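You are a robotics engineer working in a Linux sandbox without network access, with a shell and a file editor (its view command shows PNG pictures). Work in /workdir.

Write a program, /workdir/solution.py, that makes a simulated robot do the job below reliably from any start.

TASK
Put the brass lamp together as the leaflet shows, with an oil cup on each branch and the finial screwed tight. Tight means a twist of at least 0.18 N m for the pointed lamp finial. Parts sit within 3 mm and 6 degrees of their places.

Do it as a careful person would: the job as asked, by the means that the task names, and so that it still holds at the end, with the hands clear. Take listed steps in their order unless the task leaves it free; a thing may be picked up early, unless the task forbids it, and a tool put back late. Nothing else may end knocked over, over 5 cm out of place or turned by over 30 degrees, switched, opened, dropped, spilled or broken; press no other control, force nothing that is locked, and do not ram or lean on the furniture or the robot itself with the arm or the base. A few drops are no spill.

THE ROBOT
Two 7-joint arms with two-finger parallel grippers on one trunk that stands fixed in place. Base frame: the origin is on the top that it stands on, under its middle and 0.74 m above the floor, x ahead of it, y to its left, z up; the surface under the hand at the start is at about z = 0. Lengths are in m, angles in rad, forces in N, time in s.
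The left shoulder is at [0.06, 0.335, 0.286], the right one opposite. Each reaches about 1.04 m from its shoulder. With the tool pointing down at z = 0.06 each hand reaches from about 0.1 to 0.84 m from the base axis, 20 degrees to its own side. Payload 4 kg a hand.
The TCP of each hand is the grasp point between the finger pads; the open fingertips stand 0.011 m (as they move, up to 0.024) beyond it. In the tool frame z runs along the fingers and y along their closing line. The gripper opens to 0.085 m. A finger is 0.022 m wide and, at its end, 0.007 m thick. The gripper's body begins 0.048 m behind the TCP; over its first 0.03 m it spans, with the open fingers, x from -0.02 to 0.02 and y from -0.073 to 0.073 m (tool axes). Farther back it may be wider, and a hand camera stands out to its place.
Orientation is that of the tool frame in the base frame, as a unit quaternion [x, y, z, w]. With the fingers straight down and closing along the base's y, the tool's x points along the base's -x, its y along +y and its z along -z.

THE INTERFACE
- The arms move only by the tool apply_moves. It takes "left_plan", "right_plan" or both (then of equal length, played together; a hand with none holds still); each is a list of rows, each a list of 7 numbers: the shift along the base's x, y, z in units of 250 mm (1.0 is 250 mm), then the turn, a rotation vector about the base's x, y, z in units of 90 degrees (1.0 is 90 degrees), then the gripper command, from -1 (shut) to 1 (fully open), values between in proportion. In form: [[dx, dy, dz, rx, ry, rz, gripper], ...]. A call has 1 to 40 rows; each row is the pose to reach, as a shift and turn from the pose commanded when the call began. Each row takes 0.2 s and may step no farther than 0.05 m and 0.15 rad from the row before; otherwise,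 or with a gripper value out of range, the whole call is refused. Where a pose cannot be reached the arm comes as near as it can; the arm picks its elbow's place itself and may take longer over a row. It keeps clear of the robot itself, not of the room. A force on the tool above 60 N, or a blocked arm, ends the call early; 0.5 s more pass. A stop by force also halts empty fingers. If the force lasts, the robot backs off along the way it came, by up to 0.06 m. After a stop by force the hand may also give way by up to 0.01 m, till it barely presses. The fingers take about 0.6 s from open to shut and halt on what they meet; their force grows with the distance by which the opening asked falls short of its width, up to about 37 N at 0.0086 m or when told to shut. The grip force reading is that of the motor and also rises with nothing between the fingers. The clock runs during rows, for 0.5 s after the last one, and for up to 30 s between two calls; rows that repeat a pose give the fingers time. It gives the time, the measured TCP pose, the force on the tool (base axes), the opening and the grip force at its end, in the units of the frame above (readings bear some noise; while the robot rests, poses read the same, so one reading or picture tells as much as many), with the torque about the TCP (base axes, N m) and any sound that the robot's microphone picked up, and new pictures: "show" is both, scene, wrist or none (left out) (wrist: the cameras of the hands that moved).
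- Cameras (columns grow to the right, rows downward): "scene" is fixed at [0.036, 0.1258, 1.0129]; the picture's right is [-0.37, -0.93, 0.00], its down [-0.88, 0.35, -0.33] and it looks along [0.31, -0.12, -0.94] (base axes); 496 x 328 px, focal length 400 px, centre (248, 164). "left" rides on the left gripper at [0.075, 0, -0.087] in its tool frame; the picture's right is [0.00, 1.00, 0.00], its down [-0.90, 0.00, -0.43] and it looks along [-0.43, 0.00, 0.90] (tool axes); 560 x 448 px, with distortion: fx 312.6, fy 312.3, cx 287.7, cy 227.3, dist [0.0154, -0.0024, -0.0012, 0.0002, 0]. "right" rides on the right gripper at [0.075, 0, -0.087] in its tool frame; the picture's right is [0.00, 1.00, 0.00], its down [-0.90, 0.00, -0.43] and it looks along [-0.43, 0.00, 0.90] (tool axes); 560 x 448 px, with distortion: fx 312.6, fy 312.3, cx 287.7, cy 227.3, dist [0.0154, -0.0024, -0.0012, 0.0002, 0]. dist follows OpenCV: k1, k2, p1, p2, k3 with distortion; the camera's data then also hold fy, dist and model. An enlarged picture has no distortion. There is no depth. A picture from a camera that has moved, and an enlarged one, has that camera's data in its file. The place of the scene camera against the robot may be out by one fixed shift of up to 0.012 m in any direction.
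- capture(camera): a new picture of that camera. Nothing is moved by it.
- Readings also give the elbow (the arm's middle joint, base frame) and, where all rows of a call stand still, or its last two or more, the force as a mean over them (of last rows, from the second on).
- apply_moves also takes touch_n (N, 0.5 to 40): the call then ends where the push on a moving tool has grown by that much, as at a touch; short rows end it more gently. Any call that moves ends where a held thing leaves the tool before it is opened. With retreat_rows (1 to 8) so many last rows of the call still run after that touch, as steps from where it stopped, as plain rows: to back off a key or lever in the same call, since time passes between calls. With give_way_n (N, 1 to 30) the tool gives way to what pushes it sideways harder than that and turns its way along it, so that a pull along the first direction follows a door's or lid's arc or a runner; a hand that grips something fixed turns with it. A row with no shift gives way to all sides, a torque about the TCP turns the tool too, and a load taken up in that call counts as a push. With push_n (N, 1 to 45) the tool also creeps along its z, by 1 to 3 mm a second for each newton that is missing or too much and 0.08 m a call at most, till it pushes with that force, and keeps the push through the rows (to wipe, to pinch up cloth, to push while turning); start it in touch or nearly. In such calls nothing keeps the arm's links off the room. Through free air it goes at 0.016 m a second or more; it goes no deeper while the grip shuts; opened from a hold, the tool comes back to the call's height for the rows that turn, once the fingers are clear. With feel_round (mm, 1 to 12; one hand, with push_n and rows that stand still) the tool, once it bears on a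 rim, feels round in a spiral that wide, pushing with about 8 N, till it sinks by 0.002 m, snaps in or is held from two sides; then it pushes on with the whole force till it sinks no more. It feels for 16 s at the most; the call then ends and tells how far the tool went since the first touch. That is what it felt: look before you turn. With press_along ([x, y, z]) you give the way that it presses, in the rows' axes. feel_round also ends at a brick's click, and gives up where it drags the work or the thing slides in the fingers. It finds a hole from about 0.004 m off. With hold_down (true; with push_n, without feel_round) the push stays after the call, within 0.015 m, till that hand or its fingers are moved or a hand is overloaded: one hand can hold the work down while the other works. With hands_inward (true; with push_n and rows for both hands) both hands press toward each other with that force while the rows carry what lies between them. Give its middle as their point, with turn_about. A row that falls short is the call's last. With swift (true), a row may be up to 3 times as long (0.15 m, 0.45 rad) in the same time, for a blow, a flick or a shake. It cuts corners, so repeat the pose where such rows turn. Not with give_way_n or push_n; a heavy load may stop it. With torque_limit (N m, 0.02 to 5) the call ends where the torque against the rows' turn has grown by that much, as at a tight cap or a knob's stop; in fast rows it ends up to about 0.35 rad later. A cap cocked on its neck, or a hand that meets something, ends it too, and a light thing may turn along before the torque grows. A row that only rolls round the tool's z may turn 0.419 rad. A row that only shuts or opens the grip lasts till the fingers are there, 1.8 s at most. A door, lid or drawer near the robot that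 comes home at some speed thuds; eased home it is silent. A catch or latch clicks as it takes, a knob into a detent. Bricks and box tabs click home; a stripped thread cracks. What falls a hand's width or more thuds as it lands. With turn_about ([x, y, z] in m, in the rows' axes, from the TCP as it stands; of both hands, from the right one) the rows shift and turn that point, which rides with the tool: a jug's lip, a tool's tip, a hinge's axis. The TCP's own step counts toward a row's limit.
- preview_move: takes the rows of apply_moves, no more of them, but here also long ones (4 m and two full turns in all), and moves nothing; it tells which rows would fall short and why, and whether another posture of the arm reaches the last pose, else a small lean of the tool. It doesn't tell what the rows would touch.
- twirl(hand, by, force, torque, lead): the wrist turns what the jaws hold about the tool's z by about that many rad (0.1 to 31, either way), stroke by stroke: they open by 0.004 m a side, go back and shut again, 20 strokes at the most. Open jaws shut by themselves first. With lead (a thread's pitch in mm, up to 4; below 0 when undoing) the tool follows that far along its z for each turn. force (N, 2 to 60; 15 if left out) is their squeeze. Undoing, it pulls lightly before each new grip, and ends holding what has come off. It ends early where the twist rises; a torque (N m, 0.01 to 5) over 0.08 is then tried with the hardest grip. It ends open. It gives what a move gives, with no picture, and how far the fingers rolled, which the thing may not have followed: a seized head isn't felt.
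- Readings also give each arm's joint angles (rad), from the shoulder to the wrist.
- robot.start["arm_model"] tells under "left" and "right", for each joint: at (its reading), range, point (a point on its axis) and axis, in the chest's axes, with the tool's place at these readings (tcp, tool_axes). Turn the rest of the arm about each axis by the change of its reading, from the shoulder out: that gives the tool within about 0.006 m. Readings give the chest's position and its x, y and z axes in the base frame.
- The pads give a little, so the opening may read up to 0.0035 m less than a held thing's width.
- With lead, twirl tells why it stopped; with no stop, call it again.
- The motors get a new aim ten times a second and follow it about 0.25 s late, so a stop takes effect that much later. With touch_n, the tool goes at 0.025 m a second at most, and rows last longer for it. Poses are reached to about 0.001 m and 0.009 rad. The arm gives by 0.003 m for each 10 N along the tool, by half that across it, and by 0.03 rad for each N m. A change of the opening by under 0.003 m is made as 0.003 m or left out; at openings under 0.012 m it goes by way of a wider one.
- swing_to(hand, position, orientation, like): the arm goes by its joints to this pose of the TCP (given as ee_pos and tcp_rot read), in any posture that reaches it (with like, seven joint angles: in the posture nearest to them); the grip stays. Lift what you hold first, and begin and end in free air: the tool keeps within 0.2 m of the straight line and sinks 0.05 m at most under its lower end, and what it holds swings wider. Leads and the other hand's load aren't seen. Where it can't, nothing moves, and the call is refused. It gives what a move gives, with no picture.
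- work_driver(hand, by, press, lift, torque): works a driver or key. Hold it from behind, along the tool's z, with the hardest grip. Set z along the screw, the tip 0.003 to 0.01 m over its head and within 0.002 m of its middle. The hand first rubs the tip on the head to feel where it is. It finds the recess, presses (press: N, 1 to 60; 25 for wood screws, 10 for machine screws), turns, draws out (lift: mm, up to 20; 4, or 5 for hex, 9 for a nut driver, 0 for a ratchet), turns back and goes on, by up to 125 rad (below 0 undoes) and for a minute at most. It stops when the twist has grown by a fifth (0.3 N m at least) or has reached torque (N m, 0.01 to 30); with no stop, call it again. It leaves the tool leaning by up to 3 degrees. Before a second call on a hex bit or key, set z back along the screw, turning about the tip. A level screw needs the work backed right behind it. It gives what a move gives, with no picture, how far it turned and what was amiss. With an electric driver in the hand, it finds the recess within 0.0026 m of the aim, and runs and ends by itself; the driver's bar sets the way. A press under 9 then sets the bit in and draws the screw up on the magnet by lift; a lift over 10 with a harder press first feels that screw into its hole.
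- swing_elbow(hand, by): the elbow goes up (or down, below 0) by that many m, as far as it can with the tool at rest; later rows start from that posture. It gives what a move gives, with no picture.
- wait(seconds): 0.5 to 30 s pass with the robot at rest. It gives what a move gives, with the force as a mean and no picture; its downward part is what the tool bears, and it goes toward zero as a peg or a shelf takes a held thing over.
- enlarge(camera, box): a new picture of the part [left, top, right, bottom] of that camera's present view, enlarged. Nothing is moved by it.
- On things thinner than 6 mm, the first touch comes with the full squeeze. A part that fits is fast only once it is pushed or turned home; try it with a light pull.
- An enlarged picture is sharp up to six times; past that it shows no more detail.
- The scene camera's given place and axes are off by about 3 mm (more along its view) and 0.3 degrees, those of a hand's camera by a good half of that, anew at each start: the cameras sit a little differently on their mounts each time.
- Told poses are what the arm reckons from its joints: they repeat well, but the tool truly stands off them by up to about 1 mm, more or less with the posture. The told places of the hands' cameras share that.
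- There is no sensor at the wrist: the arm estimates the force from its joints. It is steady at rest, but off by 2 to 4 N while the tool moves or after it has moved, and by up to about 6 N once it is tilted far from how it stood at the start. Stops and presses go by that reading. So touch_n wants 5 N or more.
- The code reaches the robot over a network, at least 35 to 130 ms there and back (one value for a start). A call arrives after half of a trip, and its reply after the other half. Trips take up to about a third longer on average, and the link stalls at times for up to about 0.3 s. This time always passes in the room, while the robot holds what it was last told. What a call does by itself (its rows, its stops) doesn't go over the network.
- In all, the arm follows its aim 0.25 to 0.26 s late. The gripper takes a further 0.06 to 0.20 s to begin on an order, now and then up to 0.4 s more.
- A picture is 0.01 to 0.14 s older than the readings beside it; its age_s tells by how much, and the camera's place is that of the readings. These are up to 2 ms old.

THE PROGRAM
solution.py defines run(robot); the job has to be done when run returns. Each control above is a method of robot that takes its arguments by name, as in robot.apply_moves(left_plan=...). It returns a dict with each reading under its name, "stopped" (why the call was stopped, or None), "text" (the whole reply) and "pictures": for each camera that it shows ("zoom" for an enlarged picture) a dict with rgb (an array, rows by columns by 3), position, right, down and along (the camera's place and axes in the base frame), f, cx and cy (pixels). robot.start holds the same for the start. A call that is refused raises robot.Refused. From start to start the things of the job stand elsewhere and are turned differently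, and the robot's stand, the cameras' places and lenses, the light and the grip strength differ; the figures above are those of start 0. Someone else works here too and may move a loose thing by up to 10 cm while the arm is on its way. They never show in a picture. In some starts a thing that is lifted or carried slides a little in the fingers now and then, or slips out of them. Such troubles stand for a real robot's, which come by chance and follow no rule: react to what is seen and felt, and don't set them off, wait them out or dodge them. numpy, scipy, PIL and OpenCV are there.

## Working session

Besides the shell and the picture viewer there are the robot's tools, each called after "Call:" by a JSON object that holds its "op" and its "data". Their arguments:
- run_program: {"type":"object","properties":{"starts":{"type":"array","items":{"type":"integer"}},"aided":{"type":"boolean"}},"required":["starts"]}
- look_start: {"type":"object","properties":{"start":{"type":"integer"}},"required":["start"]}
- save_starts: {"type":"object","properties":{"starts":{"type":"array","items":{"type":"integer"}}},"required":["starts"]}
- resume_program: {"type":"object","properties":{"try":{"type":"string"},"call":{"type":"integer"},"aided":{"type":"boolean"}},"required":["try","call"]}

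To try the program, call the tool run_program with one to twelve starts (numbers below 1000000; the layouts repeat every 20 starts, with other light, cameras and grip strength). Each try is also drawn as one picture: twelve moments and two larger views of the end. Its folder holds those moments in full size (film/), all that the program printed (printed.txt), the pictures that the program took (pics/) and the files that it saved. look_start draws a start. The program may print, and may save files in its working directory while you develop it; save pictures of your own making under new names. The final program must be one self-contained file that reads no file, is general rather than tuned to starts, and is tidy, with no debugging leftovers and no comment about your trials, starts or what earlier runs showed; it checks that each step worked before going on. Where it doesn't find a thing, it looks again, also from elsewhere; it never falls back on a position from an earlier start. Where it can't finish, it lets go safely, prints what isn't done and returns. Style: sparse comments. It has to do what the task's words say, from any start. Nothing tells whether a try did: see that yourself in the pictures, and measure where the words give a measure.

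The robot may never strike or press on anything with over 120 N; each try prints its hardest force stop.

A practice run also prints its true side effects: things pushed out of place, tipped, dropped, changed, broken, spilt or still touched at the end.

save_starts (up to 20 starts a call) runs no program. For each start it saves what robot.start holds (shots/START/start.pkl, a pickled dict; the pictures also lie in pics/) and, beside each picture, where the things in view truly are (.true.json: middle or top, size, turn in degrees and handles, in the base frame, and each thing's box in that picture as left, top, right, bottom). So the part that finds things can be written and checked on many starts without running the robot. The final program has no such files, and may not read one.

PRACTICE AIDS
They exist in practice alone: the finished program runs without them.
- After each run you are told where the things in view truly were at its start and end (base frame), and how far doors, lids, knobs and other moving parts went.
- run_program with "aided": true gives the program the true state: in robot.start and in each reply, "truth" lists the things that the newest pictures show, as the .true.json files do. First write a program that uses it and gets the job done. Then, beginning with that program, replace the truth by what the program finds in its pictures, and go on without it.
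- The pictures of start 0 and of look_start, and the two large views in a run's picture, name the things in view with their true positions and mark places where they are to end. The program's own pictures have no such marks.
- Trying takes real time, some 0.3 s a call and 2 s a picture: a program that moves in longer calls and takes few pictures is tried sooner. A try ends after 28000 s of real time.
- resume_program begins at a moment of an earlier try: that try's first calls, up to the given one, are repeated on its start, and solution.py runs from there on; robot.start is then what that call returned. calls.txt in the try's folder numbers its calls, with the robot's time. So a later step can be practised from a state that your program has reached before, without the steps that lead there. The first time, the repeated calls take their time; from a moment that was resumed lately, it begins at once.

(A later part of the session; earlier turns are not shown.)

```bash
cd /workdir; cat src/h_job.py
```

```text
# ---------------------------------------------------------------- the job

DETOUR = {"stand": 1.5, "relay": 2.5}   # what it costs to change the grip on a part
PLAY = {"foot": spread([1.5, 1.5, 0.7], 0.1, 1), "hub": spread([1.2, 1.2, 0.7], 0.5, 3), "branch": spread([1, 1, 0.7], 0.8, 2.5)}
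SNUG, FIRM = 0.24, 0.33   # N m: the twist that the finial has to hold, and that it is given if the grip allows
SLIDES = [np.r_[x, 0, z, 0, angle, 0] * [MM, MM, MM, DEG, DEG, DEG]
          for x, z in [(0, 0), (6, 0), (-6, 0), (0, 6), (0, -5), (0, 12)] for angle in (0, 14, -14, 30, -30)]


class Job(Bench):
    tight = checked = False

    @contextlib.contextmanager
    def retreating(self, hand, *poses):
        """After a setback the hand leaves by these poses; it opens first unless it holds a part."""
        try:
            yield
        except Setback:
            if hand not in self.held:
                self.robot.grip(hand, max(self.robot.opening[hand], self.robot.gap(hand) + 0.007))
            self.robot.move(hand, *poses, stride=0.02)
            raise

    # ------------------------------------------------------------ planning

    def plan_placing(self, space, name, tool, width, near=None):
        """How to bring the part to a seat with the tool at that pose on it; the choice is (carrier, pose on it)."""
        options = [(carrier, offset @ turned) for carrier, offset in self.free_seats(name) for turned in symmetries(name)]
        poses = np.array([upright(carrier.pose @ offset) for carrier, offset in options])
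        rise = ROD_TOP + 0.03 - poses[0, 2, 3] - SHAPES[name].points[:, 2].min()
        plan = space.choose(place_paths(poses @ tool, rise), tilt_cost(poses @ tool) + self.whim(len(poses)),
                            [openings(width)] * len(poses), near, 8, lambda i: carry(poses[i], SHAPES[name].cloud))
        return plan and plan._replace(choice=options[plan.choice])

    def placing_costs(self, hand, name, without=None):
        space = self.space(hand, without, True)
        plans = [grasp.fits and self.plan_placing(space, name, grasp.tool, grasp.width) for grasp in grasps_for(name)]
        return np.array([plan.cost if plan else np.inf for plan in plans])

    def plan_picking(self, hand, thing, cost_of, limit):
        """The best way to take the thing, given a cost for each grasp's index; the choice is (grasp, straight)."""
        options, floor = [], self.floor(thing.middle())
        for index, grasp in enumerate(grasps_for(thing.name)):
            turned = symmetries(thing.name) @ grasp.tool
            tools = thing.pose @ turned
            height = np.minimum(*(gripper_height(tools, grasp.width + spare) for spare in (0, 0.014))) - floor
            costs = grasp.cost + 0.3 * squeeze(height, 0.7 * MM, 3 * MM) + tilt_cost(tools) + self.whim(1)
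            usable = (tools[:, 2, 2] < -0.45) & (costs < limit)
            if usable.any():
                costs = costs + cost_of(index)
                options += [(cost, grasp._replace(tool=tool)) for cost, tool in zip(costs[usable], turned[usable]) if cost < limit]
        best, space, own = None, self.space(hand, thing, True), thing.cloud()
        for straight in (False, True) if options else ():
            costs, grasps = zip(*options)
            plan = space.choose(pick_paths(thing.pose @ np.array([grasp.tool for grasp in grasps]), straight),
                                np.add(costs, 0.1 * straight), [openings(grasp.width) for grasp in grasps],
                                self.robot.joints(hand), best.cost if best else limit, lambda i: own)
            best = plan._replace(choice=(grasps[plan.choice], straight)) if plan else best
        return best

    def plan_fetching(self, name):
        """The best way to take such a part so that it can be fitted, if need be after a change of grip."""
        things = [thing for thing in self.loose if thing.name == name]
        misfit = next(filter(raised, things), None)
        placing = {hand: self.placing_costs(hand, name, misfit) for hand in HANDS}
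        costs = {
            "direct": lambda hand, k: placing[hand][k],
            "stand": lambda hand, k: 1.5 * tilt_cost(grasps_for(name)[k].tool) if can_stand(name, grasps_for(name)[k].tool) else np.inf,
            "relay": lambda hand, k: min((cost + placing[OTHER[hand]][j] for cost, j, _ in takers_after(name, k)), default=np.inf)}
        best, limit = None, 20
        for way, hand, thing in itertools.product(costs, HANDS, [misfit] if misfit else things):
            if way == "stand" and lean(thing.pose) < 20 * DEG:
                continue
            toll = DETOUR.get(way, 0) + 6 * covered(thing, self.loose)
            plan = toll < limit and self.plan_picking(hand, thing, functools.partial(costs[way], hand), limit - toll)
            if plan:
                best, limit = (thing, plan), plan.cost + toll
                log("option", way, hand, limit)
        if best is None:
            self.stale = True
            raise Setback(f"no {name} can be taken")
        return best

    def plan_meeting(self, giver):
        """Where the other hand can take the part over: the plans of both; the taker's choice is its grasp."""
        robot, taker, (thing, inside) = self.robot, OTHER[giver], self.held[giver]
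        placing = self.placing_costs(taker, thing.name)
        options = sorted(((cost + placing[index], grasp) for cost, index, grasp in
                          takers(thing.name, inverse(inside), robot.gap(giver), 15)), key=lambda pair: pair[0])
        angles = np.array(list(itertools.product(range(0, 360, 30), (20, 45, 70, 90), range(0, 360, 30)))) * DEG
        attitudes = pointing(angles[:, 0], angles[:, 1]) @ spin(Z, angles[:, 2])
        spots = np.array(list(itertools.product((0.22, 0.33), np.arange(-0.3, 0.31, 0.1), (0.14, 0.21, 0.32))))
        rating = 4 * spots[:, 2] + 10 * np.maximum(0.2 - np.linalg.norm((spots - self.lamp[0].middle())[:, :2], axis=1), 0)
        poses = np.concatenate([moved(attitudes, spot - carry(attitudes, carry(inside, thing.shape.middle)[None])[:, 0])
                                for spot in spots])
        spaces = {hand: self.space(hand, alone=True) for hand in HANDS}
        rating = np.repeat(rating, len(attitudes)) + path_postures(giver, poses[:, None])[1].min(1) + self.whim(len(poses))
        best, limit = None, 12
        for cost, grasp in options[:12:2]:
            tools = poses @ inside @ grasp.tool
            ratings = cost + rating + np.where(tools[:, 2, 2] < 0.1, path_postures(taker, tools[:, None])[1].min(1), np.inf)
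            for i in np.argsort(ratings)[:150]:
                if ratings[i] + 0.5 > limit:
                    break
                if spaces[giver].hand_room(poses[i], self.bulk(giver)) < 0.035:
                    continue
                give = spaces[giver].choose(np.array([[poses[i], poses[i] @ shift(z=-0.07)]]), 0, [[robot.gap(giver) + 0.01]])
                take = give and spaces[taker].beside(give.joints[0], carry(poses[i], self.bulk(giver, 0.007, thing))).choose(
                    pick_paths(tools[i:i + 1], True), 0, [openings(grasp.width)])
                if take and ratings[i] + 0.3 * (give.cost + take.cost) < limit:
                    best, limit = (give, take._replace(choice=grasp)), ratings[i] + 0.3 * (give.cost + take.cost)
        return best

    def plan_resting(self, hand, standing):
        """How to put the held part on a free spot, upright or else as it hangs; the choice is its pose there."""
        (thing, inside), space = self.held[hand], self.space(hand)
        yaws = spin(Z, np.arange(0, 360, 20) * DEG)
        attitudes = yaws if standing else yaws @ pointing(0, 0) @ inside
        points = carry(attitudes, thing.shape.points)
        bases = np.c_[(points.min(1) + points.max(1))[:, :2] / 2, points[..., 2].min(1)]
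        spots = GROUND[::8, ::8].reshape(-1, 3)
        spots = spots[(np.abs(spots[:, 0] - 0.3) < 0.14) & (np.abs(spots[:, 1]) < 0.42)]
        room = cKDTree(self.space(hand, alone=True).cloud[:, :2]).query(spots[:, :2])[0] - np.ptp(points[0, :, :2], axis=0).max() / 2
        floors = np.array([self.floor(spot) for spot in spots])
        costs = squeeze(room, 0.012, 0.06) + 2 * (floors == 0) + np.abs(spots[:, 1] - self.lamp[0].pose[1, 3])
        best = np.argsort(costs)[:25]
        poses = np.concatenate([moved(attitudes, spots[k] + floors[k] * Z - bases) for k in best])
        plan = space.choose(pick_paths(poses @ inverse(inside), False)[:, 1:], np.repeat(costs[best], len(yaws)) + self.whim(len(poses)),
                            [openings(self.robot.gap(hand))] * len(poses), self.robot.joints(hand))
        return plan and plan._replace(choice=poses[plan.choice])

    # ------------------------------------------------------------ taking and holding

    def refit(self, thing, views):
        """Brings a free part's pose up to date from close views."""
        around, before = self.near(thing), thing.pose
        sigma = spread([3, 3, 1.5], 1, 4) if lean(before) < 3 * DEG and thing.name != "branch" else spread(3, 5, 5)
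        pose, score = max((fit(views, thing.shape, before, sigma, stages, around) for stages in (NEAR, WIDE[:3] + NEAR[1:])),
                          key=lambda result: result[1])
        like = 1 if raised(thing) else likeness(views, thing.shape, pose, around)
        log("refit", thing.name, score, like, difference(before, pose) * [1e3, 1e3, 1e3, 57, 57, 57])
        dump("refit", views, [(thing.shape, pose, around)])
        if score < 0.5 or score * like < 0.2:
            self.stale = True
            raise Setback(f"the {thing.name} is not where it was")
        thing.pose = pose
        if np.linalg.norm(carry(before, thing.shape.middle) - thing.middle()) > 0.009 or apart(before, pose)[1] > 12 * DEG:
            raise Setback(f"the {thing.name} has moved")

    def check_hold(self, hand):
        if hand in self.held and self.robot.gap(hand) < 0.003:
            thing, _ = self.held.pop(hand)
            self.stale = True
            raise Setback(f"the {thing.name} has slipped out of the {hand} hand")

    def feel(self, hand):
        """Finds how the part sits in the hand; returns how far that has changed, as distance and angle."""
        self.check_hold(hand)
        thing, tool, before = self.load(hand), self.robot.tool(hand), self.held[hand][1]
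        view = self.look(hand, thing.cloud(), at=thing)
        pose, score = fit([view], thing.shape, thing.pose, spread(1.5, 4, 4), NEAR, drift=0)
        if score < 0.68:
            view = self.look(hand, thing.cloud(), 0.025, at=thing)
            trials = [fit([view], thing.shape, start, spread(4, 8, 8), [("colour", r) for r in (6, 4, 2.5)], drift=0)
                      for start in [pose] + [nudged(tool, slide) @ before for slide in SLIDES]]
            other = max((fit([view], thing.shape, start, spread(2, 4, 4), NEAR, drift=0)
                         for start, _ in sorted(trials, key=lambda trial: -trial[1])[:5]), key=lambda result: result[1])
            pose, score = other if other[1] > score + 0.08 else (pose, score)
        log("feel", thing.name, self.robot.gap(hand), score, difference(thing.pose, pose) * [1e3, 1e3, 1e3, 57, 57, 57])
        dump("feel", [view], [(thing.shape, pose)])
        if score < 0.45:
            self.stale = True
            raise Setback(f"it is unclear what the {hand} hand holds")
        self.held[hand] = thing, inverse(tool) @ pose
        return apart(before, self.held[hand][1])

    def close_in(self, thing, plan, grasp, straight):
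        """Looks at the part from the plan's first poses, goes in and shuts the fingers on it."""
        robot, hand = self.robot, plan.hand
        robot.grip(hand, plan.opening)
        self.travel(plan)
        views = [self.look(hand, thing.cloud(), 0.012, thing)]
        robot.go(hand, plan.path[1], rest=1)
        self.refit(thing, views + [self.look(hand, thing.cloud(), 0.012, thing)])
        path = pick_paths(thing.pose @ grasp.tool, straight)
        with self.retreating(hand, path[2], path[1]):
            robot.hit(hand, path[2])
            for _ in range(2):
                if not robot.move(hand, path[-1], touch_n=7, rest=1):
                    break
            log("in", difference(path[-1], robot.tool(hand)) * [1e3, 1e3, 1e3, 57, 57, 57], robot.force(hand))
            if apart(robot.tool(hand), path[-1])[0] > 0.003:
                self.stale = self.setbacks > 0
                raise Setback(f"the fingers met something on their way to the {thing.name}")
            gap = robot.grip(hand, 0)
            log("grip", gap, grasp.width, robot.reading[hand + "_grip_force"], robot.force(hand))
            if not -0.004 < gap - grasp.width < 0.004 or gap < 0.003:
                robot.grip(hand, plan.opening)
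                self.stale = True
                raise Setback(f"the fingers missed the {thing.name}")
        self.held[hand] = thing, inverse(robot.tool(hand)) @ thing.pose

    def fetch(self, name):
        robot = self.robot
        thing, plan = self.plan_fetching(name)
        hand = plan.hand
        log("pick", name, hand, plan.cost, plan.opening, plan.choice[0][1:], plan.choice[1], (np.pi - lean(plan.path[-1])) / DEG, thing.middle(), lean(thing.pose) / DEG, plan.joints[0])
        self.park(OTHER[hand])
        self.close_in(thing, plan, *plan.choice)
        self.loose.remove(thing)
        threaded = np.linalg.norm((thing.middle() - self.lamp[0].middle())[:2]) < 0.02
        top = moved(robot.aim[hand], (ROD_TOP + 0.02 - thing.pose[2, 3] if threaded else 0.08) * Z)
        with self.retreating(hand, top):
            robot.go(hand, moved(robot.aim[hand], 0.025 * Z), stride=0.008)
            robot.go(hand, top, stride=0.02, rest=1)
        self.feel(hand)

    def relay(self, give, take):
        """Passes the part from one hand to the other."""
        robot, giver, taker = self.robot, give.hand, take.hand
        log("relay", giver, give.cost, take.cost, give.path[0][:3, 3], give.path[0][:3, 2], take.path[-1][:3, 2], give.joints[0], take.joints[0])
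        self.park(taker)
        self.travel(give)
        if (self.feel(giver) > (0.003, 5 * DEG)).any():
            raise Setback("the part has slid in the fingers")
        self.close_in(self.load(giver), take, take.choice, True)
        del self.held[giver]
        robot.grip(giver, robot.gap(giver) + 0.01)
        robot.move(giver, robot.aim[giver] @ shift(z=-0.07), stride=0.015)
        self.park(giver)
        self.feel(taker)

    def set_down(self, hand, standing):
        robot, thing = self.robot, self.load(hand)
        self.park(OTHER[hand])
        plan = standing and self.plan_resting(hand, True)
        standing, plan = bool(plan), plan or self.plan_resting(hand, False)
        if plan is None:
            raise Setback(f"there is no place to put the {thing.name} down")
        log("rest", thing.name, standing, plan.cost, plan.choice[:3, 3])
        self.travel(plan)
        if standing:
            self.feel(hand)
        final = plan.choice @ inverse(self.held[hand][1])
        with self.retreating(hand, plan.path[0]):
            robot.go(hand, moved(final, 0.04 * Z))
            robot.move(hand, moved(final, -0.0005 * Z if standing else -0.01 * Z), touch_n=7, rest=1)
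            self.check_hold(hand)
        log("rested", difference(final, robot.tool(hand)) * [1e3, 1e3, 1e3, 57, 57, 57], robot.force(hand))
        self.loose.append(self.load(hand))
        self.stale |= not standing
        self.let_go(hand, plan.opening, plan.path[0])

    def let_go(self, hand, opening, away):
        self.robot.grip(hand, opening)
        self.held.pop(hand, None)
        self.robot.move(hand, moved(self.robot.aim[hand], 0.025 * Z), stride=0.008)
        self.robot.move(hand, moved(self.robot.aim[hand], (away[2, 3] - self.robot.aim[hand][2, 3]) * Z), rest=1)

    # ------------------------------------------------------------ fitting

    def lower(self, hand, depth, force):
        """Goes straight down by that much or till it bears; after each touch it goes on from where it was guided to."""
        robot = self.robot
        bottom = robot.aim[hand][2, 3] - depth
        for _ in range(4):
            before = robot.aim[hand]
            stopped = robot.move(hand, moved(before, (bottom - before[2, 3]) * Z), touch_n=force, rest=1)
            self.check_hold(hand)
            log("down", (robot.tool(hand)[2, 3] - bottom) * 1e3, (robot.tool(hand) - before)[:3, 3] * 1e3, robot.force(hand))
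            if not stopped or robot.tool(hand)[2, 3] - bottom < 0.003 or apart(before, robot.tool(hand))[0] < 0.5 * MM:
                break

    def place(self, plan):
        robot, hand, (carrier, offset) = self.robot, plan.hand, plan.choice
        thing, planned = self.held[hand]
        log("place", thing.name, hand, plan.cost, plan.opening, (np.pi - lean(plan.path[-1])) / DEG, plan.joints[0])
        self.travel(plan)
        rise = plan.path[2][2, 3] - plan.path[-1][2, 3]
        entry = {"branch": 0.0196, "cup": 0.0095}.get(thing.name) or ROD_TOP - SEAT[thing.name] * MM
        mouth = carrier.cloud()[np.linalg.norm(carrier.cloud() - (carrier.pose @ offset)[:3, 3] - entry * Z, axis=1) < 0.055]
        whole, close = [], []
        for pose in plan.path[:2]:
            robot.go(hand, pose, rest=1)
            whole.append(self.look(hand, np.vstack([part.cloud() for part in self.lamp])))
            close.append(self.look(hand, mouth))
        self.follow_lamp(whole)
        seat = upright(self.locate(carrier, close, PLAY[carrier.name])[0] @ offset)

        def over(height):
            return moved(seat, height * Z) @ inverse(self.held[hand][1])

        robot.go(hand, over(rise), rest=1)
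        with self.retreating(hand, robot.aim[hand]):
            for attempt in range(4):
                self.feel(hand)
                if (apart(planned, self.held[hand][1]) > (0.004, 6 * DEG)).any():
                    raise Setback(f"the {thing.name} has slid in the fingers")
                robot.go(hand, over(entry + 0.008), rest=1)
                self.feel(hand)
                seat = upright(self.locate(carrier, close + [self.look(hand, mouth)], PLAY[carrier.name],
                                           np.array([0.004, 0.004, 0]))[0] @ offset)
                seat = moved(seat, level(DICE.normal(size=3)) * 0.6 * MM * max(attempt - 1, 0))
                robot.hit(hand, over(entry + 0.004))
                self.lower(hand, entry + 0.004 + (0 if thing.name == "cup" else 1.5 * MM), 8 + 2 * attempt)
                self.feel(hand)
                left = self.load(hand).pose[2, 3] - seat[2, 3]
                log("held at", difference(seat, thing.pose) * [1e3, 1e3, 1e3, 57, 57, 57])
                if left < {"branch": 0.002, "finial": THREAD + 0.002}.get(thing.name, 0.004):
                    break
                robot.move(hand, moved(robot.aim[hand], (entry + 0.008 - left) * Z), stride=0.01, rest=1)
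            else:
                raise Setback(f"the {thing.name} does not go on")
        self.admit(thing)
        self.let_go(hand, plan.opening, plan.path[2])
        self.verify(hand, thing)

    def verify(self, hand, thing):
        """Looks from the hand's present height whether the part sits in its place; if not, it counts as loose."""
        robot, whole, close = self.robot, [], []
        tool = robot.aim[hand]
        for side in (0.035, -0.035):
            robot.go(hand, moved(tool, side * level(tool[:3, 1])), rest=1)
            whole.append(self.look(hand, np.vstack([part.cloud() for part in self.lamp])))
            close.append(self.look(hand, thing.cloud()))
        self.lamp.remove(thing)
        self.follow_lamp(whole, [thing])
        thing.pose, score = self.locate(thing, close, spread([2, 2, 3], 2, 3))
        log("placed", thing.name, score, (inverse(self.seat_of(thing)) @ thing.pose)[:3, 3] * 1e3, lean(inverse(self.seat_of(thing)) @ thing.pose) / DEG)
        if score < 0.45 or not self.sits(thing):
            self.loose.append(thing)
            self.stale = score < 0.45 or thing.name == "finial"
            raise Setback(f"the {thing.name} does not sit in its place")
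        self.admit(thing)

    def tighten(self):
        """Screws down the finial, which stands on its thread."""
        robot, (finial,) = self.robot, self.fitted("finial")
        plans = [self.plan_picking(hand, finial, lambda k: 0 if grasps_for("finial")[k].fits else np.inf, 10) for hand in HANDS]
        if not any(plans):
            raise Setback("the finial cannot be reached")
        plan = min(filter(None, plans), key=lambda plan: plan.cost)
        hand = plan.hand
        self.park(OTHER[hand])
        self.close_in(finial, plan, *plan.choice)
        del self.held[hand]
        start, high = robot.aim[hand], finial.pose[2, 3] - self.seat_of(finial)[2, 3]
        rolled = []

        def twirl(by, torque):
            stopped = robot.call("twirl", hand=hand, by=by, lead=1, torque=torque)
            rolled.append(robot.reading["fingers rolled"])
            log("twirl", torque, rolled[-1], robot.reading["strokes"], stopped, robot.force(hand))
            sunk = min(sum(rolled) / (2 * np.pi) * MM, high)
            robot.go(hand, start @ shift(z=sunk) @ spin(Z, heading(inverse(start) @ robot.tool(hand))), opening=plan.opening)
            return "twist" in (stopped or "")

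        with self.retreating(hand, moved(start, 0.07 * Z)):
            for _ in range(7):
                if twirl(13, SNUG):
                    twirl(1, FIRM)
                    if twirl(1, SNUG):
                        break
            else:
                raise Setback("the finial does not come tight")
        self.let_go(hand, plan.opening, moved(start, 0.05 * Z))
        finial.pose = self.seat_of(finial)
        self.verify(hand, finial)
        self.tight = finial.pose[2, 3] - self.seat_of(finial)[2, 3] < THREAD / 2
        if not self.tight:
            raise Setback("the finial is stiff but not down")

    def deliver(self, hand):
        """Fits the held part, or else changes the grip on it."""
        robot, (thing, inside) = self.robot, self.held[hand]
        self.park(OTHER[hand])
        tool = inverse(inside)
        centred = np.pi - lean(tool) < 4 * DEG and np.linalg.norm(tool[:2, 3]) < 0.0025
        plan = (centred or thing.name != "finial") and self.plan_placing(self.space(hand), thing.name, tool, robot.gap(hand), robot.joints(hand))
        if plan:
            self.place(plan)
        elif can_stand(thing.name, tool):
            self.set_down(hand, True)
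        else:
            plans = self.plan_meeting(hand)
            if not plans:
                self.set_down(hand, False)
                raise Setback(f"the {thing.name} cannot be fitted with this grip")
            self.relay(*plans)

    def advance(self):
        """Takes the next action toward the next step."""
        name, hand = next(iter(self.missing()), None), next(iter(self.held), None)
        self.check_hold(hand)
        if hand and (self.stale or self.load(hand).name != name):
            self.set_down(hand, False)
        elif hand:
            self.deliver(hand)
        elif self.stale:
            self.survey()
        elif any(thing.name == name for thing in self.loose):
            self.fetch(name)
        elif name:
            self.stale = True
            raise Setback(f"no {name} is to be seen")
        elif not self.tight:
            self.tighten()
        else:
            self.stale = True
            self.inspect()
            self.checked = not self.missing()

    def assemble(self):
        self.calibrate()
        reached, actions = 0, 0
        while not self.checked and self.setbacks < 12 and actions < 40:
            try:
                self.advance()
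            except Setback as setback:
                log("SETBACK", setback)
                self.setbacks += 1
            actions += 1
            if len(self.lamp) + self.tight > reached:
                reached, actions, self.setbacks = len(self.lamp) + self.tight, 0, 0

    def finish(self):
        """Puts down what is still held and takes the hands away."""
        for hand in [*self.held] * 3:
            with contextlib.suppress(Setback):
                self.check_hold(hand)
                if hand in self.held:
                    self.set_down(hand, False)
        for hand in HANDS:
            with contextlib.suppress(Setback):
                self.park(hand)


def raised(thing):
    """Whether the thing is too high up to lie on the table, a tray or the rack."""
    return thing.middle()[2] > 0.06


def can_stand(name, tool):
    return name != "branch" and np.pi - lean(tool) < 62 * DEG and abs(tool[2, 1]) < 0.2


def covered(thing, others):
    """Whether another thing lies on this one."""
    own = thing.cloud()
    tree = cKDTree(own[:, :2])
    for cloud in (other.cloud() for other in others if other is not thing):
        far, index = tree.query(cloud[:, :2], distance_upper_bound=1.5 * MM)
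        if np.isfinite(far).sum() > 5 and (cloud[np.isfinite(far), 2] - own[index[np.isfinite(far)], 2]).mean() > 0.004:
            return True
    return False


def run(robot):
    job = Job(robot)
    try:
        job.assemble()
    except Setback as setback:
        print(f"Cannot begin: {setback}.")
    finally:
        job.finish()
    undone = [f"{name} not fitted" for name in job.missing()] + ["finial not tight"] * (not job.tight)
    print("The lamp is together and the finial is tight." if job.checked else
          "Not done: " + ", ".join(undone or ["the last look at the lamp"]) + ".")
```

```bash
cd /workdir; cat src/c_vision.py; cat tmp/t2.py; cat dev/dbg.py; cat dev/sum.sh dev/lg.sh dev/tr.sh
```

```text
# ---------------------------------------------------------------- pictures

LIMB = 0.05
BALL = 1.1 * LIMB * unit(np.random.default_rng(0).normal(size=(120, 3)))


class View:
    """An undistorted picture. `hiding` holds the grippers as (shape, pose), `balls` the rest of the robot."""

    def __init__(self, picture, camera, hiding=(), balls=()):
        self.camera, self.hiding, self.balls, self.rgb = camera, list(hiding), balls, picture["rgb"]
        self.f, self.centre = picture["f"], np.array([picture["cx"], picture["cy"]]) - 0.5
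        self.size = np.array(self.rgb.shape[1::-1])
        self.cache = {}

    def project(self, points):
        p = carry(inverse(self.camera), points)
        return p[..., :2] / np.maximum(p[..., 2:], 0.005) * self.f + self.centre, p[..., 2]

    def ray(self, pixel):
        return unit(self.camera[:3, :3] @ np.r_[(pixel - self.centre) / self.f, 1])

    def inside(self, pixels, border=0):
        return ((pixels >= border) & (pixels <= self.size - 1 - border)).all(-1)

    def brass(self):
        """0 to 1 for each pixel: yellow beyond the wood's brown, or a glint next to that."""
        if "brass" not in self.cache:
            rgb = cv2.GaussianBlur(self.rgb.astype(np.float32), (0, 0), 0.9)
            r, g, b = np.log(rgb + 8).transpose(2, 0, 1)
            value = np.clip((1.9 * g - 0.9 * r - b - 0.15) / 0.3, 0, 1)
            glint = (rgb[..., 0] > 235) & (rgb[..., 1] > 215)
            labels, count = ndimage.label(glint)
            touching = np.bincount(labels[ndimage.binary_dilation(value > 0.5, iterations=2)], minlength=count + 1)
            value[glint & (touching[labels] > 0)] = 1
            self.cache["brass"] = value
        return self.cache["brass"]

    def slopes(self, kind, blur):
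        image = self.brass()[..., None] if kind == "brass" else np.sqrt(self.rgb / np.float32(255))
        image = cv2.GaussianBlur(image, (0, 0), blur)
        return [cv2.Sobel(image, -1, *d, ksize=3) * np.float32(blur / 3.2) for d in ((1, 0), (0, 1))]

    def cover(self, things):
        mask = np.zeros(self.size[::-1], np.uint8)
        for shape, pose in things:
            for corners in (self.triangles(shape, pose)[0] * 16).astype(np.int32):
                cv2.fillConvexPoly(mask, corners, 1, shift=4)
        return mask > 0

    def range(self):
        """For each pixel, how far the view is free of the robot itself."""
        if "range" not in self.cache:
            free = np.full(self.size[::-1], 9, np.float32)
            for centre in sorted(self.balls, key=lambda c: -np.linalg.norm(c - self.camera[:3, 3])):
                pixels, depth = self.project(centre + BALL)
                if depth.min() > 0.01:
                    cv2.fillConvexPoly(free, cv2.convexHull(pixels.astype(np.int32)), float(depth.mean()))
            self.cache["range"] = free, np.where(ndimage.binary_dilation(self.cover(self.hiding), iterations=4), 0, free)
        return self.cache["range"]

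    def values(self, image, points, grippers=True):
        """The image at these points of the room, and whether each is in sight."""
        pixels, depth = self.project(points)
        column, row = np.clip(np.round(pixels), 0, self.size - 1).astype(int).T
        return image[row, column], self.inside(pixels, 3) & (depth < self.range()[grippers][row, column])

    def triangles(self, shape, pose):
        pixels, depth = self.project(carry(pose, shape.points))
        faces = shape.faces[shape.facing(carry(inverse(pose), self.camera[:3, 3]))]
        faces = faces[(depth[faces] > 0.01).all(1)]
        return pixels[faces], depth[faces]

    def hidden(self, points, things, slack=1.2 * MM):
        pixels, depth = self.project(points)
        hidden = np.zeros(len(points), bool)
        for shape, pose in things:
            corners, far = self.triangles(shape, pose)
            low, high = corners.min(1), corners.max(1)
            near = ((high > pixels.min(0)) & (low < pixels.max(0))).all(1)
            corners, far, low, high = corners[near], far[near], low[near], high[near]
            i, t = np.nonzero((pixels[:, :1] >= low[:, 0]) & (pixels[:, :1] <= high[:, 0])
                              & (pixels[:, 1:] >= low[:, 1]) & (pixels[:, 1:] <= high[:, 1]))
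            d = corners[t] - pixels[i, None]
            e, g = np.roll(d, -1, 1), np.roll(d, -2, 1)
            share = e[..., 0] * g[..., 1] - e[..., 1] * g[..., 0]
            share /= share.sum(1, keepdims=True) + 1e-12
            behind = (share / far[t]).sum(1) * (depth[i] - slack) > 1
            hidden[i[behind & (share > 1e-4).all(1)]] = True
        return hidden

    def outline(self, shape, pose, around, count=300):
        """Visible points on contours and creases, with the outward normal in the picture."""
        front = shape.facing(carry(inverse(pose), self.camera[:3, 3]))[shape.sides]
        contour = front[:, 0] != front[:, 1]
        chosen = contour | (shape.sharp & front.all(1))
        ends = shape.points[shape.edges[chosen]]
        pixels = self.project(carry(pose, ends))[0]
        length = np.linalg.norm(pixels[:, 1] - pixels[:, 0], axis=1) * self.inside(pixels, -self.size[0]).all(1)
        total = np.cumsum(length)
        marks = (np.arange(2 * count) + 0.5) * total[-1] / (2 * count)
        i = np.searchsorted(total, marks)
        part = ((total[i] - marks) / np.maximum(length[i], 1e-9))[:, None]
        local = ends[i, 0] * part + ends[i, 1] * (1 - part)
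        points = carry(pose, local)
        at = self.project(points)[0]
        normal = unit(pixels[i, 1] - pixels[i, 0])[:, ::-1] * [1, -1]
        out = self.project(carry(pose, local + shape.normals[shape.sides[chosen][i]].sum(1) * 1e-4))[0] - at
        normal *= np.where((out * normal).sum(1) < 0, -1, 1)[:, None]
        seen = self.values(self.rgb, points, False)[1] & ~self.hidden(points, [(shape, pose), *around, *self.hiding])
        return local[seen], normal[seen], contour[chosen][i][seen]

    def edges_near(self, at, normal, reach, kind):
        """The strongest edges along each normal: offsets in pixels and confidences."""
        step = max(reach / 12, 0.75)
        offsets = np.arange(-14, 15) * step
        grid = (at[:, None] + offsets[:, None] * normal[:, None]).astype(np.float32)
        gx, gy = (cv2.remap(g, grid, None, cv2.INTER_LINEAR, borderMode=cv2.BORDER_REPLICATE).reshape(*grid.shape[:2], -1)
                  for g in self.slopes(kind, 2 ** (round(2 * np.log2(max(step, 1))) / 2)))
        nx, ny = normal.T[:, :, None, None]
        across, along = gx * nx + gy * ny, np.linalg.norm(gy * nx - gx * ny, axis=2)
        power = -0.4 * across[..., 0] if kind == "brass" else np.linalg.norm(across, axis=2)
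        a, b, c = power[:, :-2], power[:, 1:-1], power[:, 2:]
        sure = np.maximum(b - (0.4 if kind == "brass" else 1.5) * along[:, 1:-1] - 0.015, 0) * ((b > a) & (b >= c))
        where = offsets[1:-1] + step * np.clip(0.5 * (a - c) / np.minimum(a - 2 * b + c, -1e-9), -0.5, 0.5)
        best = np.argsort(-sure, axis=1)[:, :4]
        sure = np.take_along_axis(sure, best, 1)
        return np.take_along_axis(where, best, 1), sure / (sure + 0.08)


WIDE = (("brass", 10), ("brass", 6), ("brass", 3), ("colour", 2.5), ("colour", 1.5), ("colour", 1))
NEAR = (("colour", 3), ("colour", 2), ("colour", 1.2), ("colour", 0.8))


def spread(xyz, tilt, yaw):
    """Standard deviations of a pose in its own axes, from mm and degrees."""
    return np.r_[np.broadcast_to(xyz, 3) * MM, np.broadcast_to(tilt, 2) * DEG, yaw * DEG]


def measure(view, shape, pose, kind, reach, around):
    """Edges near the model's outline, in m at the model, and how a change of pose moves that outline."""
    local, normal, contour = view.outline(shape, pose, around)
    if kind == "brass":
        local, normal = local[contour], normal[contour]
    if len(local) < 8:
        return None
    at, depth = view.project(carry(pose, local))
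    scale = depth / view.f
    offsets, sure = view.edges_near(at, normal, reach / scale.mean(), kind)
    pull = np.c_[normal, -(normal * (at - view.centre)).sum(1) / view.f] @ view.camera[:3, :3].T
    own = pull @ pose[:3, :3]
    return offsets * scale[:, None], sure, np.c_[own, np.cross(local, own)], pull


def settle(offsets, sure, slope, start, sigma, reach):
    """Robust Gauss-Newton step; `start` is the present departure from the prior with spread sigma."""
    step = np.zeros(len(sigma))
    for width in reach * np.array([0.6, 0.5, 0.4, 0.3, 0.25, 0.2, 0.2]):
        like = sure * np.exp(-0.5 * ((offsets - (slope @ step)[:, None]) / width) ** 2)
        like /= like.sum(1, keepdims=True) + 0.15
        weight = 0.1 / width ** 2
        normal = weight * slope.T @ (slope * like.sum(1)[:, None]) + np.diag(sigma ** -2.0)
        step = np.linalg.solve(normal, weight * slope.T @ (like * offsets).sum(1) - start / sigma ** 2)
    return step


def fit(views, shape, guess, sigma, stages=WIDE, around=(), start=None, drift=0.003):
    """Fits the shape's edges to the views, each of which may be off by `drift` times its distance.

    Returns the pose and the share of its outline that is borne out.
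    """
    pose, score = guess if start is None else start, 0.0
    slack = drift * np.array([np.linalg.norm(view.camera[:3, 3] - carry(pose, shape.middle)) for view in views]) + 1e-6
    sigma, shifts = np.r_[sigma, np.repeat(slack, 3)], np.zeros((len(views), 3))
    for kind, reach in stages:
        found = [(measure(view, shape, moved(pose, shifts[k]), kind, reach * MM, around), k) for k, view in enumerate(views)]
        found = [(*m[:2], np.c_[m[2], np.kron(np.eye(len(views))[k], m[3])]) for m, k in found if m]
        if not found:
            return pose, 0.0
        offsets, sure, slope = map(np.vstack, zip(*found))
        step = settle(offsets, sure, slope, np.r_[difference(guess, pose), shifts.ravel()], sigma, reach * MM)
        pose, shifts = nudged(pose, step[:6]), shifts + step[6:].reshape(-1, 3)
        miss = (offsets - (slope @ step)[:, None]) / max(0.35 * reach * MM, 0.4 * MM)
        score = (np.minimum(2 * sure, 1) * np.exp(-0.5 * miss ** 2)).max(1).mean()
    return pose, score


def sample(image, pixels):
    grid = pixels.reshape(-1, pixels.shape[-2], 2).astype(np.float32)
    values = cv2.remap(image, grid, None, cv2.INTER_LINEAR, borderMode=cv2.BORDER_REPLICATE)
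    return values.reshape(pixels.shape[:-1] + image.shape[2:])


def search(views, shape, turns, centre, count):
    """The poses, of those turns, that bring the shape best inside the brass near centre."""
    marks = shape.landmarks(50)
    arms = carry(turns, marks - marks.mean(0))
    centres, fields = np.tile(centre, (len(turns), 1)), []
    for view in views:
        far = ndimage.distance_transform_edt(view.brass() < 0.5).astype(np.float32)
        far = cv2.GaussianBlur(far, (0, 0), 2)
        fields.append(np.dstack([far, *np.gradient(far)[::-1]]))
    for damping in (12, 6, 3, 2, 2, 2):
        normal, push, cost = damping * np.eye(3), 0, 0
        for view, field in zip(views, fields):
            pixels, depth = view.project(arms + centres[:, None])
            values = sample(field, pixels) * view.inside(pixels)[..., None]
            far = values[..., 0] * depth / view.f
            slope = values[..., 1:] @ view.camera[:3, :2].T
            normal = normal + np.swapaxes(slope, 1, 2) @ slope
            push = push + (slope * far[..., None]).sum(1)
            cost = cost + np.minimum(far, 0.006).mean(1)
        centres = centres - np.linalg.solve(normal, push[..., None])[..., 0]
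    poses = moved(turns @ shift(*-marks.mean(0)), centres)
    chosen = []
    for i in np.argsort(cost)[:200]:
        if len(chosen) < count and all(np.linalg.norm(difference(p, poses[i])[3:]) > 0.45 for p in chosen):
            chosen.append(poses[i])
    return chosen


def likeness(views, shape, pose, around=()):
    """How well the shape's silhouette matches the brass: 1 when it is full of it and none lies around."""
    total = []
    for view in views:
        depth = view.project(pose[None, :3, 3])[1][0]
        cover, free = view.cover([(shape, pose)]), view.range()[1] > depth
        ring = ~cover & (cv2.distanceTransform((~cover).astype(np.uint8), cv2.DIST_L2, 3) < 0.004 * view.f / depth)
        ring &= free & ~view.cover([thing for thing in around if "tray" not in thing.name])
        if (cover & free).sum() > 50 and ring.any():
            total.append(view.brass()[cover & free].mean() - view.brass()[ring].mean())
    return np.mean(total) if total else 0.0
import sys; sys.path.insert(0,'/workdir/dev')
from dbg import *
for s,n in ((3,861),(6,564)):
    job=state('021',s,n); t=[t for t in job.loose if t.name=='branch'][0]; print(show(t.pose),[show(x.pose) for x in job.trays])
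    G=grasps_for('branch')
    for h in HANDS:
        c=job.placing_costs(h,'branch'); print(h,[(k,round(float(x),1)) for k,x in enumerate(c) if G[k].fits])
    sp=job.space('left',t,True)
    for k,g in enumerate(G):
        tool=t.pose@g.tool
        if tool[2,2]<-0.45:
            r=[gripper_room(pick_paths(tool,st)[::-1],o,sp.cloud[sp.tree.query_ball_point(tool[:3,3],0.25)]) for st in (0,1) for o in openings(g.width)]
            ht=min(gripper_height(tool,g.width+x) for x in (0,0.014))-job.floor(t.middle())
            if max(r)>0 and ht>0: print(k,g.width,g.fits,'tilt',round(180-lean(tool)/DEG),'room',np.round(np.array(r)*1e3,1),'h',round(ht*1e3,1),'takers',len(takers_after('branch',k)))
import sys; sys.path.insert(0,'/workdir/dev')
import pickle, numpy as np, cv2
from core import *
np.set_printoptions(precision=3,suppress=True,linewidth=160)
def draw(v,things,label='',rot=False):
    im=v.rgb[:,:,::-1].copy()
    for t in things:
        shape,pose=t[:2]
        l,n,c=v.outline(shape,pose,t[2] if len(t)>2 else (),500)
        for p,k in zip(v.project(carry(pose,l))[0],c):
            im[int(round(p[1])),int(round(p[0]))]=(0,0,255) if k else (255,0,255)
            cv2.circle(im,(int(p[0]*16),int(p[1]*16)),10,(0,0,255) if k else (255,0,255),-1,cv2.LINE_AA,4)
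    if rot: im=cv2.rotate(im,cv2.ROTATE_180)
    cv2.putText(im,label,(4,16),0,0.5,(0,255,0),1)
    return im
def grid(ims,cols,out='/workdir/tmp/a.png',sc=1):
    h=max(i.shape[0] for i in ims); w=max(i.shape[1] for i in ims); rows=(len(ims)+cols-1)//cols
    M=np.zeros((rows*h,cols*w,3),np.uint8)
    for k,i in enumerate(ims): M[k//cols*h:k//cols*h+i.shape[0],k%cols*w:k%cols*w+i.shape[1]]=i if i.ndim==3 else i[...,None]
    if sc!=1: M=cv2.resize(M,None,fx=sc,fy=sc,interpolation=cv2.INTER_AREA)
    cv2.imwrite(out,M)
def LV(n,hand='left'): return View(pickle.load(open(n+'.pkl','rb'))[0],hand,np.eye(4),[])
def show(T): return f"{(T[:3,3]*1000).round(2)} ypr {Rotation.from_matrix(T[:3,:3]).as_euler('ZYX',degrees=True).round(1)}"
def load8(s):
    p,corr=pickle.load(open('/workdir/tmp/fing.pkl','rb'))
    d=pickle.load(open(f'/workdir/runs/008_start{s}/data.pkl','rb'))
    for n,v in d:
        v.camera=v.tool@LENS@corr[s,v.hand]; v.hiding=[(gripper_shape(v.gap),v.tool)]
    return [v for n,v in d if n=='full'],[v for n,v in d if n=='zoom']
def truth(s):
    import json
    return json.load(open(f'/workdir/shots/{s%20}/pics/000_scene.true.json'))['things']
NM={'small oil cup':'cup','five-slot lamp hub':'hub','wide oil bowl':'bowl','thick lamp stem':'thick stem','slim lamp stem':'slim stem','lamp foot':'foot','lamp branch':'branch','pointed lamp finial':'finial'}
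def compare(things,tr):
    out=[]
    for t in tr:
        if t['name'] not in NM: continue
        c=[(np.linalg.norm(x.middle()-t['centre']),x) for x in things if x.name==NM[t['name']]]
        d,x=min(c,key=lambda p:p[0]) if c else (9,None)
        if d>0.003 or abs(lean(x.pose)/DEG-t['tilt'])>6: out.append(f"{NM[t['name']]} {t['centre']} tilt {t['tilt']}: off {d*1e3:.0f} {lean(x.pose)/DEG if x else 0:.0f}")
    return out
def state(run,s,n):
    import glob
    f=max((int(x.split('_')[-1][:-4]),x) for x in glob.glob(f'/workdir/runs/{run}_start{s}/state_*.pkl') if int(x.split('_')[-1][:-4])<=n)[1]
    job=pickle.load(open(f,'rb'))[1]
    for t in job.trays+job.lamp+job.loose+[t for t,_ in job.held.values()]: t.shape=SHAPES[t.name]
    return job
def lastsurvey(run,s,n):
    import glob
    return pickle.load(open(max((int(x.split('survey')[-1][:-4]),x) for x in glob.glob(f'/workdir/runs/{run}_start{s}/survey*.pkl') if int(x.split('survey')[-1][:-4])<=n)[1],'rb'))
#!/bin/sh
for d in /workdir/runs/$1_start*; do echo "== $(basename $d) $(tail -1 $d/log.txt | cut -c1-60) $(tail -1 $d/printed.txt | cut -c1-40)"; grep -E 'SETBACK|EXC|SOUND' $d/log.txt | sed -E 's/ < advance.*//; s/; the commanded pose[^)]*//; s/stopped (in row [0-9]+ )?\([a-z ]*\): //; s/ [0-9]+s [0-9]+r\] SETBACK/]/' | uniq -c -f1 | sed -E 's/^ +1 //; s/^ +/x/' | cut -c1-${2:-150}; done
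#!/bin/sh
# lg.sh run start from to : log lines between calls
awk -v a=$3 -v b=$4 '{n=substr($1,2)+0; if(n>=a&&n<=b) print}' /workdir/runs/$1_start$2/log.txt | grep -v 'STATE\|force on the tool changed\| option \| clump ' | sed -E 's/ [0-9]+s [0-9]+r\]/]/; s/ +/ /g' | cut -c1-${5:-150}
#!/bin/sh
awk -v a=$3 -v b=$4 '{if($1!="miss"){n=$1+0}; if(n>=a&&n<=b&&$1!="miss") print}' /workdir/runs/$1_start$2/trace.txt | sed -E 's/ +/ /g' | cut -c1-${5:-170}
```

```bash
cd /workdir; python tmp/t2.py 2>&1 | cut -c1-260 | head -90
```

```text
[361.48 332.11  42.31] ypr [171.4  25.4   1.5] ['[ 331.76 -222.1     0.04] ypr [-0.1  0.   0. ]', '[313.77 339.8    0.06] ypr [-4.7  0.  -0. ]']
left [(30, inf), (31, inf), (32, inf), (33, inf), (34, inf), (35, inf), (36, 2.0), (37, 2.1), (38, 1.2), (39, 1.3), (40, 1.5), (41, 0.7), (42, 1.9), (43, 0.8), (64, 1.8), (65, 0.8), (66, 1.5), (67, 1.0), (68, 1.1), (69, 1.0), (70, 1.7), (71, 1.8), (72, inf), (
right [(30, inf), (31, inf), (32, inf), (33, inf), (34, inf), (35, inf), (36, 2.0), (37, 1.9), (38, 1.2), (39, 1.3), (40, 1.7), (41, 1.1), (42, 2.2), (43, 1.4), (64, 2.0), (65, 1.2), (66, 1.4), (67, 1.2), (68, 1.2), (69, 1.3), (70, 1.9), (71, 2.2), (72, inf), 
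20 0.0094 False tilt 55 room [1.8 1.6 1.8 1.6] h 18.4 takers 0
21 0.0094 False tilt 55 room [2.3 2.3 1.8 1.8] h 19.2 takers 0
22 0.0094 False tilt 45 room [2.8 2.6 2.8 2.6] h 32.5 takers 0
23 0.0094 False tilt 45 room [4.  3.7 4.  3.7] h 33.6 takers 0
24 0.0094 False tilt 35 room [3.5 3.3 3.5 3.3] h 33.4 takers 0
25 0.0094 False tilt 35 room [4.7 4.4 4.7 4.4] h 34.7 takers 0
26 0.0094 False tilt 25 room [4.4 4.2 4.4 4.2] h 34.4 takers 0
27 0.0094 False tilt 25 room [5.9 5.6 5.9 5.6] h 35.8 takers 0
28 0.0094 False tilt 15 room [5.8 5.5 5.8 5.5] h 35.6 takers 0
29 0.0094 False tilt 15 room [7.3 7.  7.3 7. ] h 37.0 takers 0
30 0.0094 True tilt 5 room [7.1 6.8 7.1 6.8] h 36.7 takers 0
31 0.0094 True tilt 5 room [8.6 8.3 8.6 8.3] h 38.2 takers 0
32 0.0094 True tilt 6 room [6.7 6.6 6.7 6.6] h 36.6 takers 0
33 0.0094 True tilt 6 room [8.2 8.1 8.2 8.1] h 38.1 takers 0
34 0.0094 True tilt 15 room [5.4 5.2 5.4 5.2] h 35.5 takers 0
35 0.0094 True tilt 15 room [6.9 6.7 6.9 6.7] h 36.9 takers 0
36 0.0094 True tilt 25 room [4.3 4.1 4.3 4.1] h 34.4 takers 0
37 0.0094 True tilt 25 room [5.6 5.5 5.6 5.5] h 35.7 takers 0
38 0.0094 True tilt 35 room [3.3 3.4 3.3 3.4] h 33.3 takers 0
39 0.0094 True tilt 35 room [4.6 4.4 4.6 4.4] h 34.6 takers 0
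40 0.0094 True tilt 45 room [2.7 2.6 2.7 2.6] h 32.5 takers 0
41 0.0094 True tilt 45 room [3.7 3.6 3.7 3.6] h 33.5 takers 0
42 0.0094 True tilt 55 room [1.6 1.7 1.6 1.7] h 31.8 takers 0
43 0.0094 True tilt 55 room [2.6 2.5 2.6 2.5] h 32.6 takers 0
64 0.0094 True tilt 55 room [1.6 1.7 1.6 1.7] h 16.5 takers 0
65 0.0094 True tilt 55 room [2.6 2.5 2.6 2.5] h 17.3 takers 0
66 0.0094 True tilt 45 room [2.7 2.6 2.7 2.6] h 32.5 takers 0
67 0.0094 True tilt 45 room [3.7 3.6 3.7 3.6] h 33.5 takers 0
68 0.0094 True tilt 35 room [3.3 3.4 3.3 3.4] h 33.3 takers 0
69 0.0094 True tilt 35 room [4.6 4.4 4.6 4.4] h 34.6 takers 0
70 0.0094 True tilt 25 room [4.3 4.1 4.3 4.1] h 34.4 takers 0
71 0.0094 True tilt 25 room [5.6 5.5 5.6 5.5] h 35.7 takers 0
72 0.0094 True tilt 15 room [5.4 5.2 5.4 5.2] h 35.5 takers 0
73 0.0094 True tilt 15 room [6.9 6.7 6.9 6.7] h 36.9 takers 0
74 0.0094 True tilt 6 room [6.7 6.6 6.7 6.6] h 36.6 takers 0
75 0.0094 True tilt 6 room [8.2 8.1 8.2 8.1] h 38.1 takers 0
76 0.0094 True tilt 5 room [7.1 6.8 7.1 6.8] h 36.7 takers 0
77 0.0094 True tilt 5 room [8.6 8.3 8.6 8.3] h 38.2 takers 0
78 0.0094 False tilt 15 room [5.8 5.5 5.8 5.5] h 35.6 takers 0
79 0.0094 False tilt 15 room [7.3 7.  7.3 7. ] h 37.0 takers 0
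80 0.0094 False tilt 25 room [4.4 4.2 4.4 4.2] h 34.4 takers 0
81 0.0094 False tilt 25 room [5.9 5.6 5.9 5.6] h 35.8 takers 0
82 0.0094 False tilt 35 room [3.5 3.3 3.5 3.3] h 33.4 takers 0
83 0.0094 False tilt 35 room [4.7 4.4 4.7 4.4] h 34.7 takers 0
84 0.0094 False tilt 45 room [2.8 2.6 2.8 2.6] h 32.5 takers 0
85 0.0094 False tilt 45 room [4.  3.7 4.  3.7] h 33.6 takers 0
86 0.0094 False tilt 55 room [1.8 1.6 1.8 1.6] h 31.8 takers 0
87 0.0094 False tilt 55 room [2.8 2.6 2.8 2.6] h 32.7 takers 0
246 0.006 False tilt 53 room [5.1 5.1 5.1 5.1] h 14.0 takers 4
247 0.006 False tilt 45 room [15. 15. 15. 15.] h 14.0 takers 4
248 0.006 False tilt 37 room [15. 15. 15. 15.] h 14.0 takers 0
249 0.006 False tilt 31 room [15. 15. 15. 15.] h 14.1 takers 0
250 0.006 False tilt 27 room [15. 15. 15. 15.] h 14.2 takers 0
251 0.006 False tilt 25 room [15. 15. 15. 15.] h 14.0 takers 0
252 0.006 False tilt 25 room [15. 15. 15. 15.] h 14.3 takers 0
253 0.006 False tilt 28 room [15. 15. 15. 15.] h 14.2 takers 0
254 0.006 False tilt 33 room [15. 15. 15. 15.] h 14.1 takers 0
255 0.006 False tilt 40 room [15. 15. 15. 15.] h 14.0 takers 0
256 0.006 False tilt 47 room [15. 15. 15. 15.] h 14.0 takers 4
257 0.006 False tilt 56 room [14.9 15.  14.9 15. ] h 14.0 takers 4
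266 0.006 False tilt 56 room [5.8 5.8 5.8 5.8] h 8.5 takers 4
267 0.006 False tilt 47 room [15. 15. 15. 15.] h 14.0 takers 4
268 0.006 False tilt 40 room [15. 15. 15. 15.] h 14.0 takers 0
269 0.006 False tilt 33 room [15. 15. 15. 15.] h 14.1 takers 0
270 0.006 False tilt 28 room [15. 15. 15. 15.] h 14.2 takers 0
271 0.006 False tilt 25 room [15. 15. 15. 15.] h 14.3 takers 0
272 0.006 False tilt 25 room [15. 15. 15. 15.] h 14.0 takers 0
273 0.006 False tilt 27 room [15. 15. 15. 15.] h 14.2 takers 0
274 0.006 False tilt 31 room [15. 15. 15. 15.] h 14.1 takers 0
275 0.006 False tilt 37 room [15. 15. 15. 15.] h 14.0 takers 0
276 0.006 False tilt 45 room [15. 15. 15. 15.] h 14.0 takers 4
277 0.006 False tilt 53 room [15. 15. 15. 15.] h 14.0 takers 4
278 0.006 False tilt 62 room [13.2 14.  13.2 14. ] h 14.0 takers 4
286 0.006 False tilt 53 room [5.2 5.2 5.2 5.2] h 14.0 takers 4
287 0.006 False tilt 45 room [15. 15. 15. 15.] h 14.0 takers 4
288 0.006 False tilt 37 room [15. 15. 15. 15.] h 14.1 takers 0
289 0.006 False tilt 31 room [15. 15. 15. 15.] h 14.2 takers 0
290 0.006 False tilt 27 room [15. 15. 15. 15.] h 14.3 takers 0
291 0.006 False tilt 25 room [15. 15. 15. 15.] h 14.1 takers 0
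292 0.006 False tilt 25 room [15. 15. 15. 15.] h 14.4 takers 0
293 0.006 False tilt 28 room [15. 15. 15. 15.] h 14.2 takers 0
294 0.006 False tilt 33 room [15. 15. 15. 15.] h 14.1 takers 0
295 0.006 False tilt 40 room [15. 15. 15. 15.] h 14.1 takers 0
296 0.006 False tilt 47 room [15. 15. 15. 15.] h 14.0 takers 4
297 0.006 False tilt 56 room [15. 15. 15. 15.] h 14.0 takers 4
306 0.006 False tilt 56 room [3.5 3.5 3.5 3.5] h 8.6 takers 4
307 0.006 False tilt 47 room [15. 15. 15. 15.] h 14.0 takers 4
```

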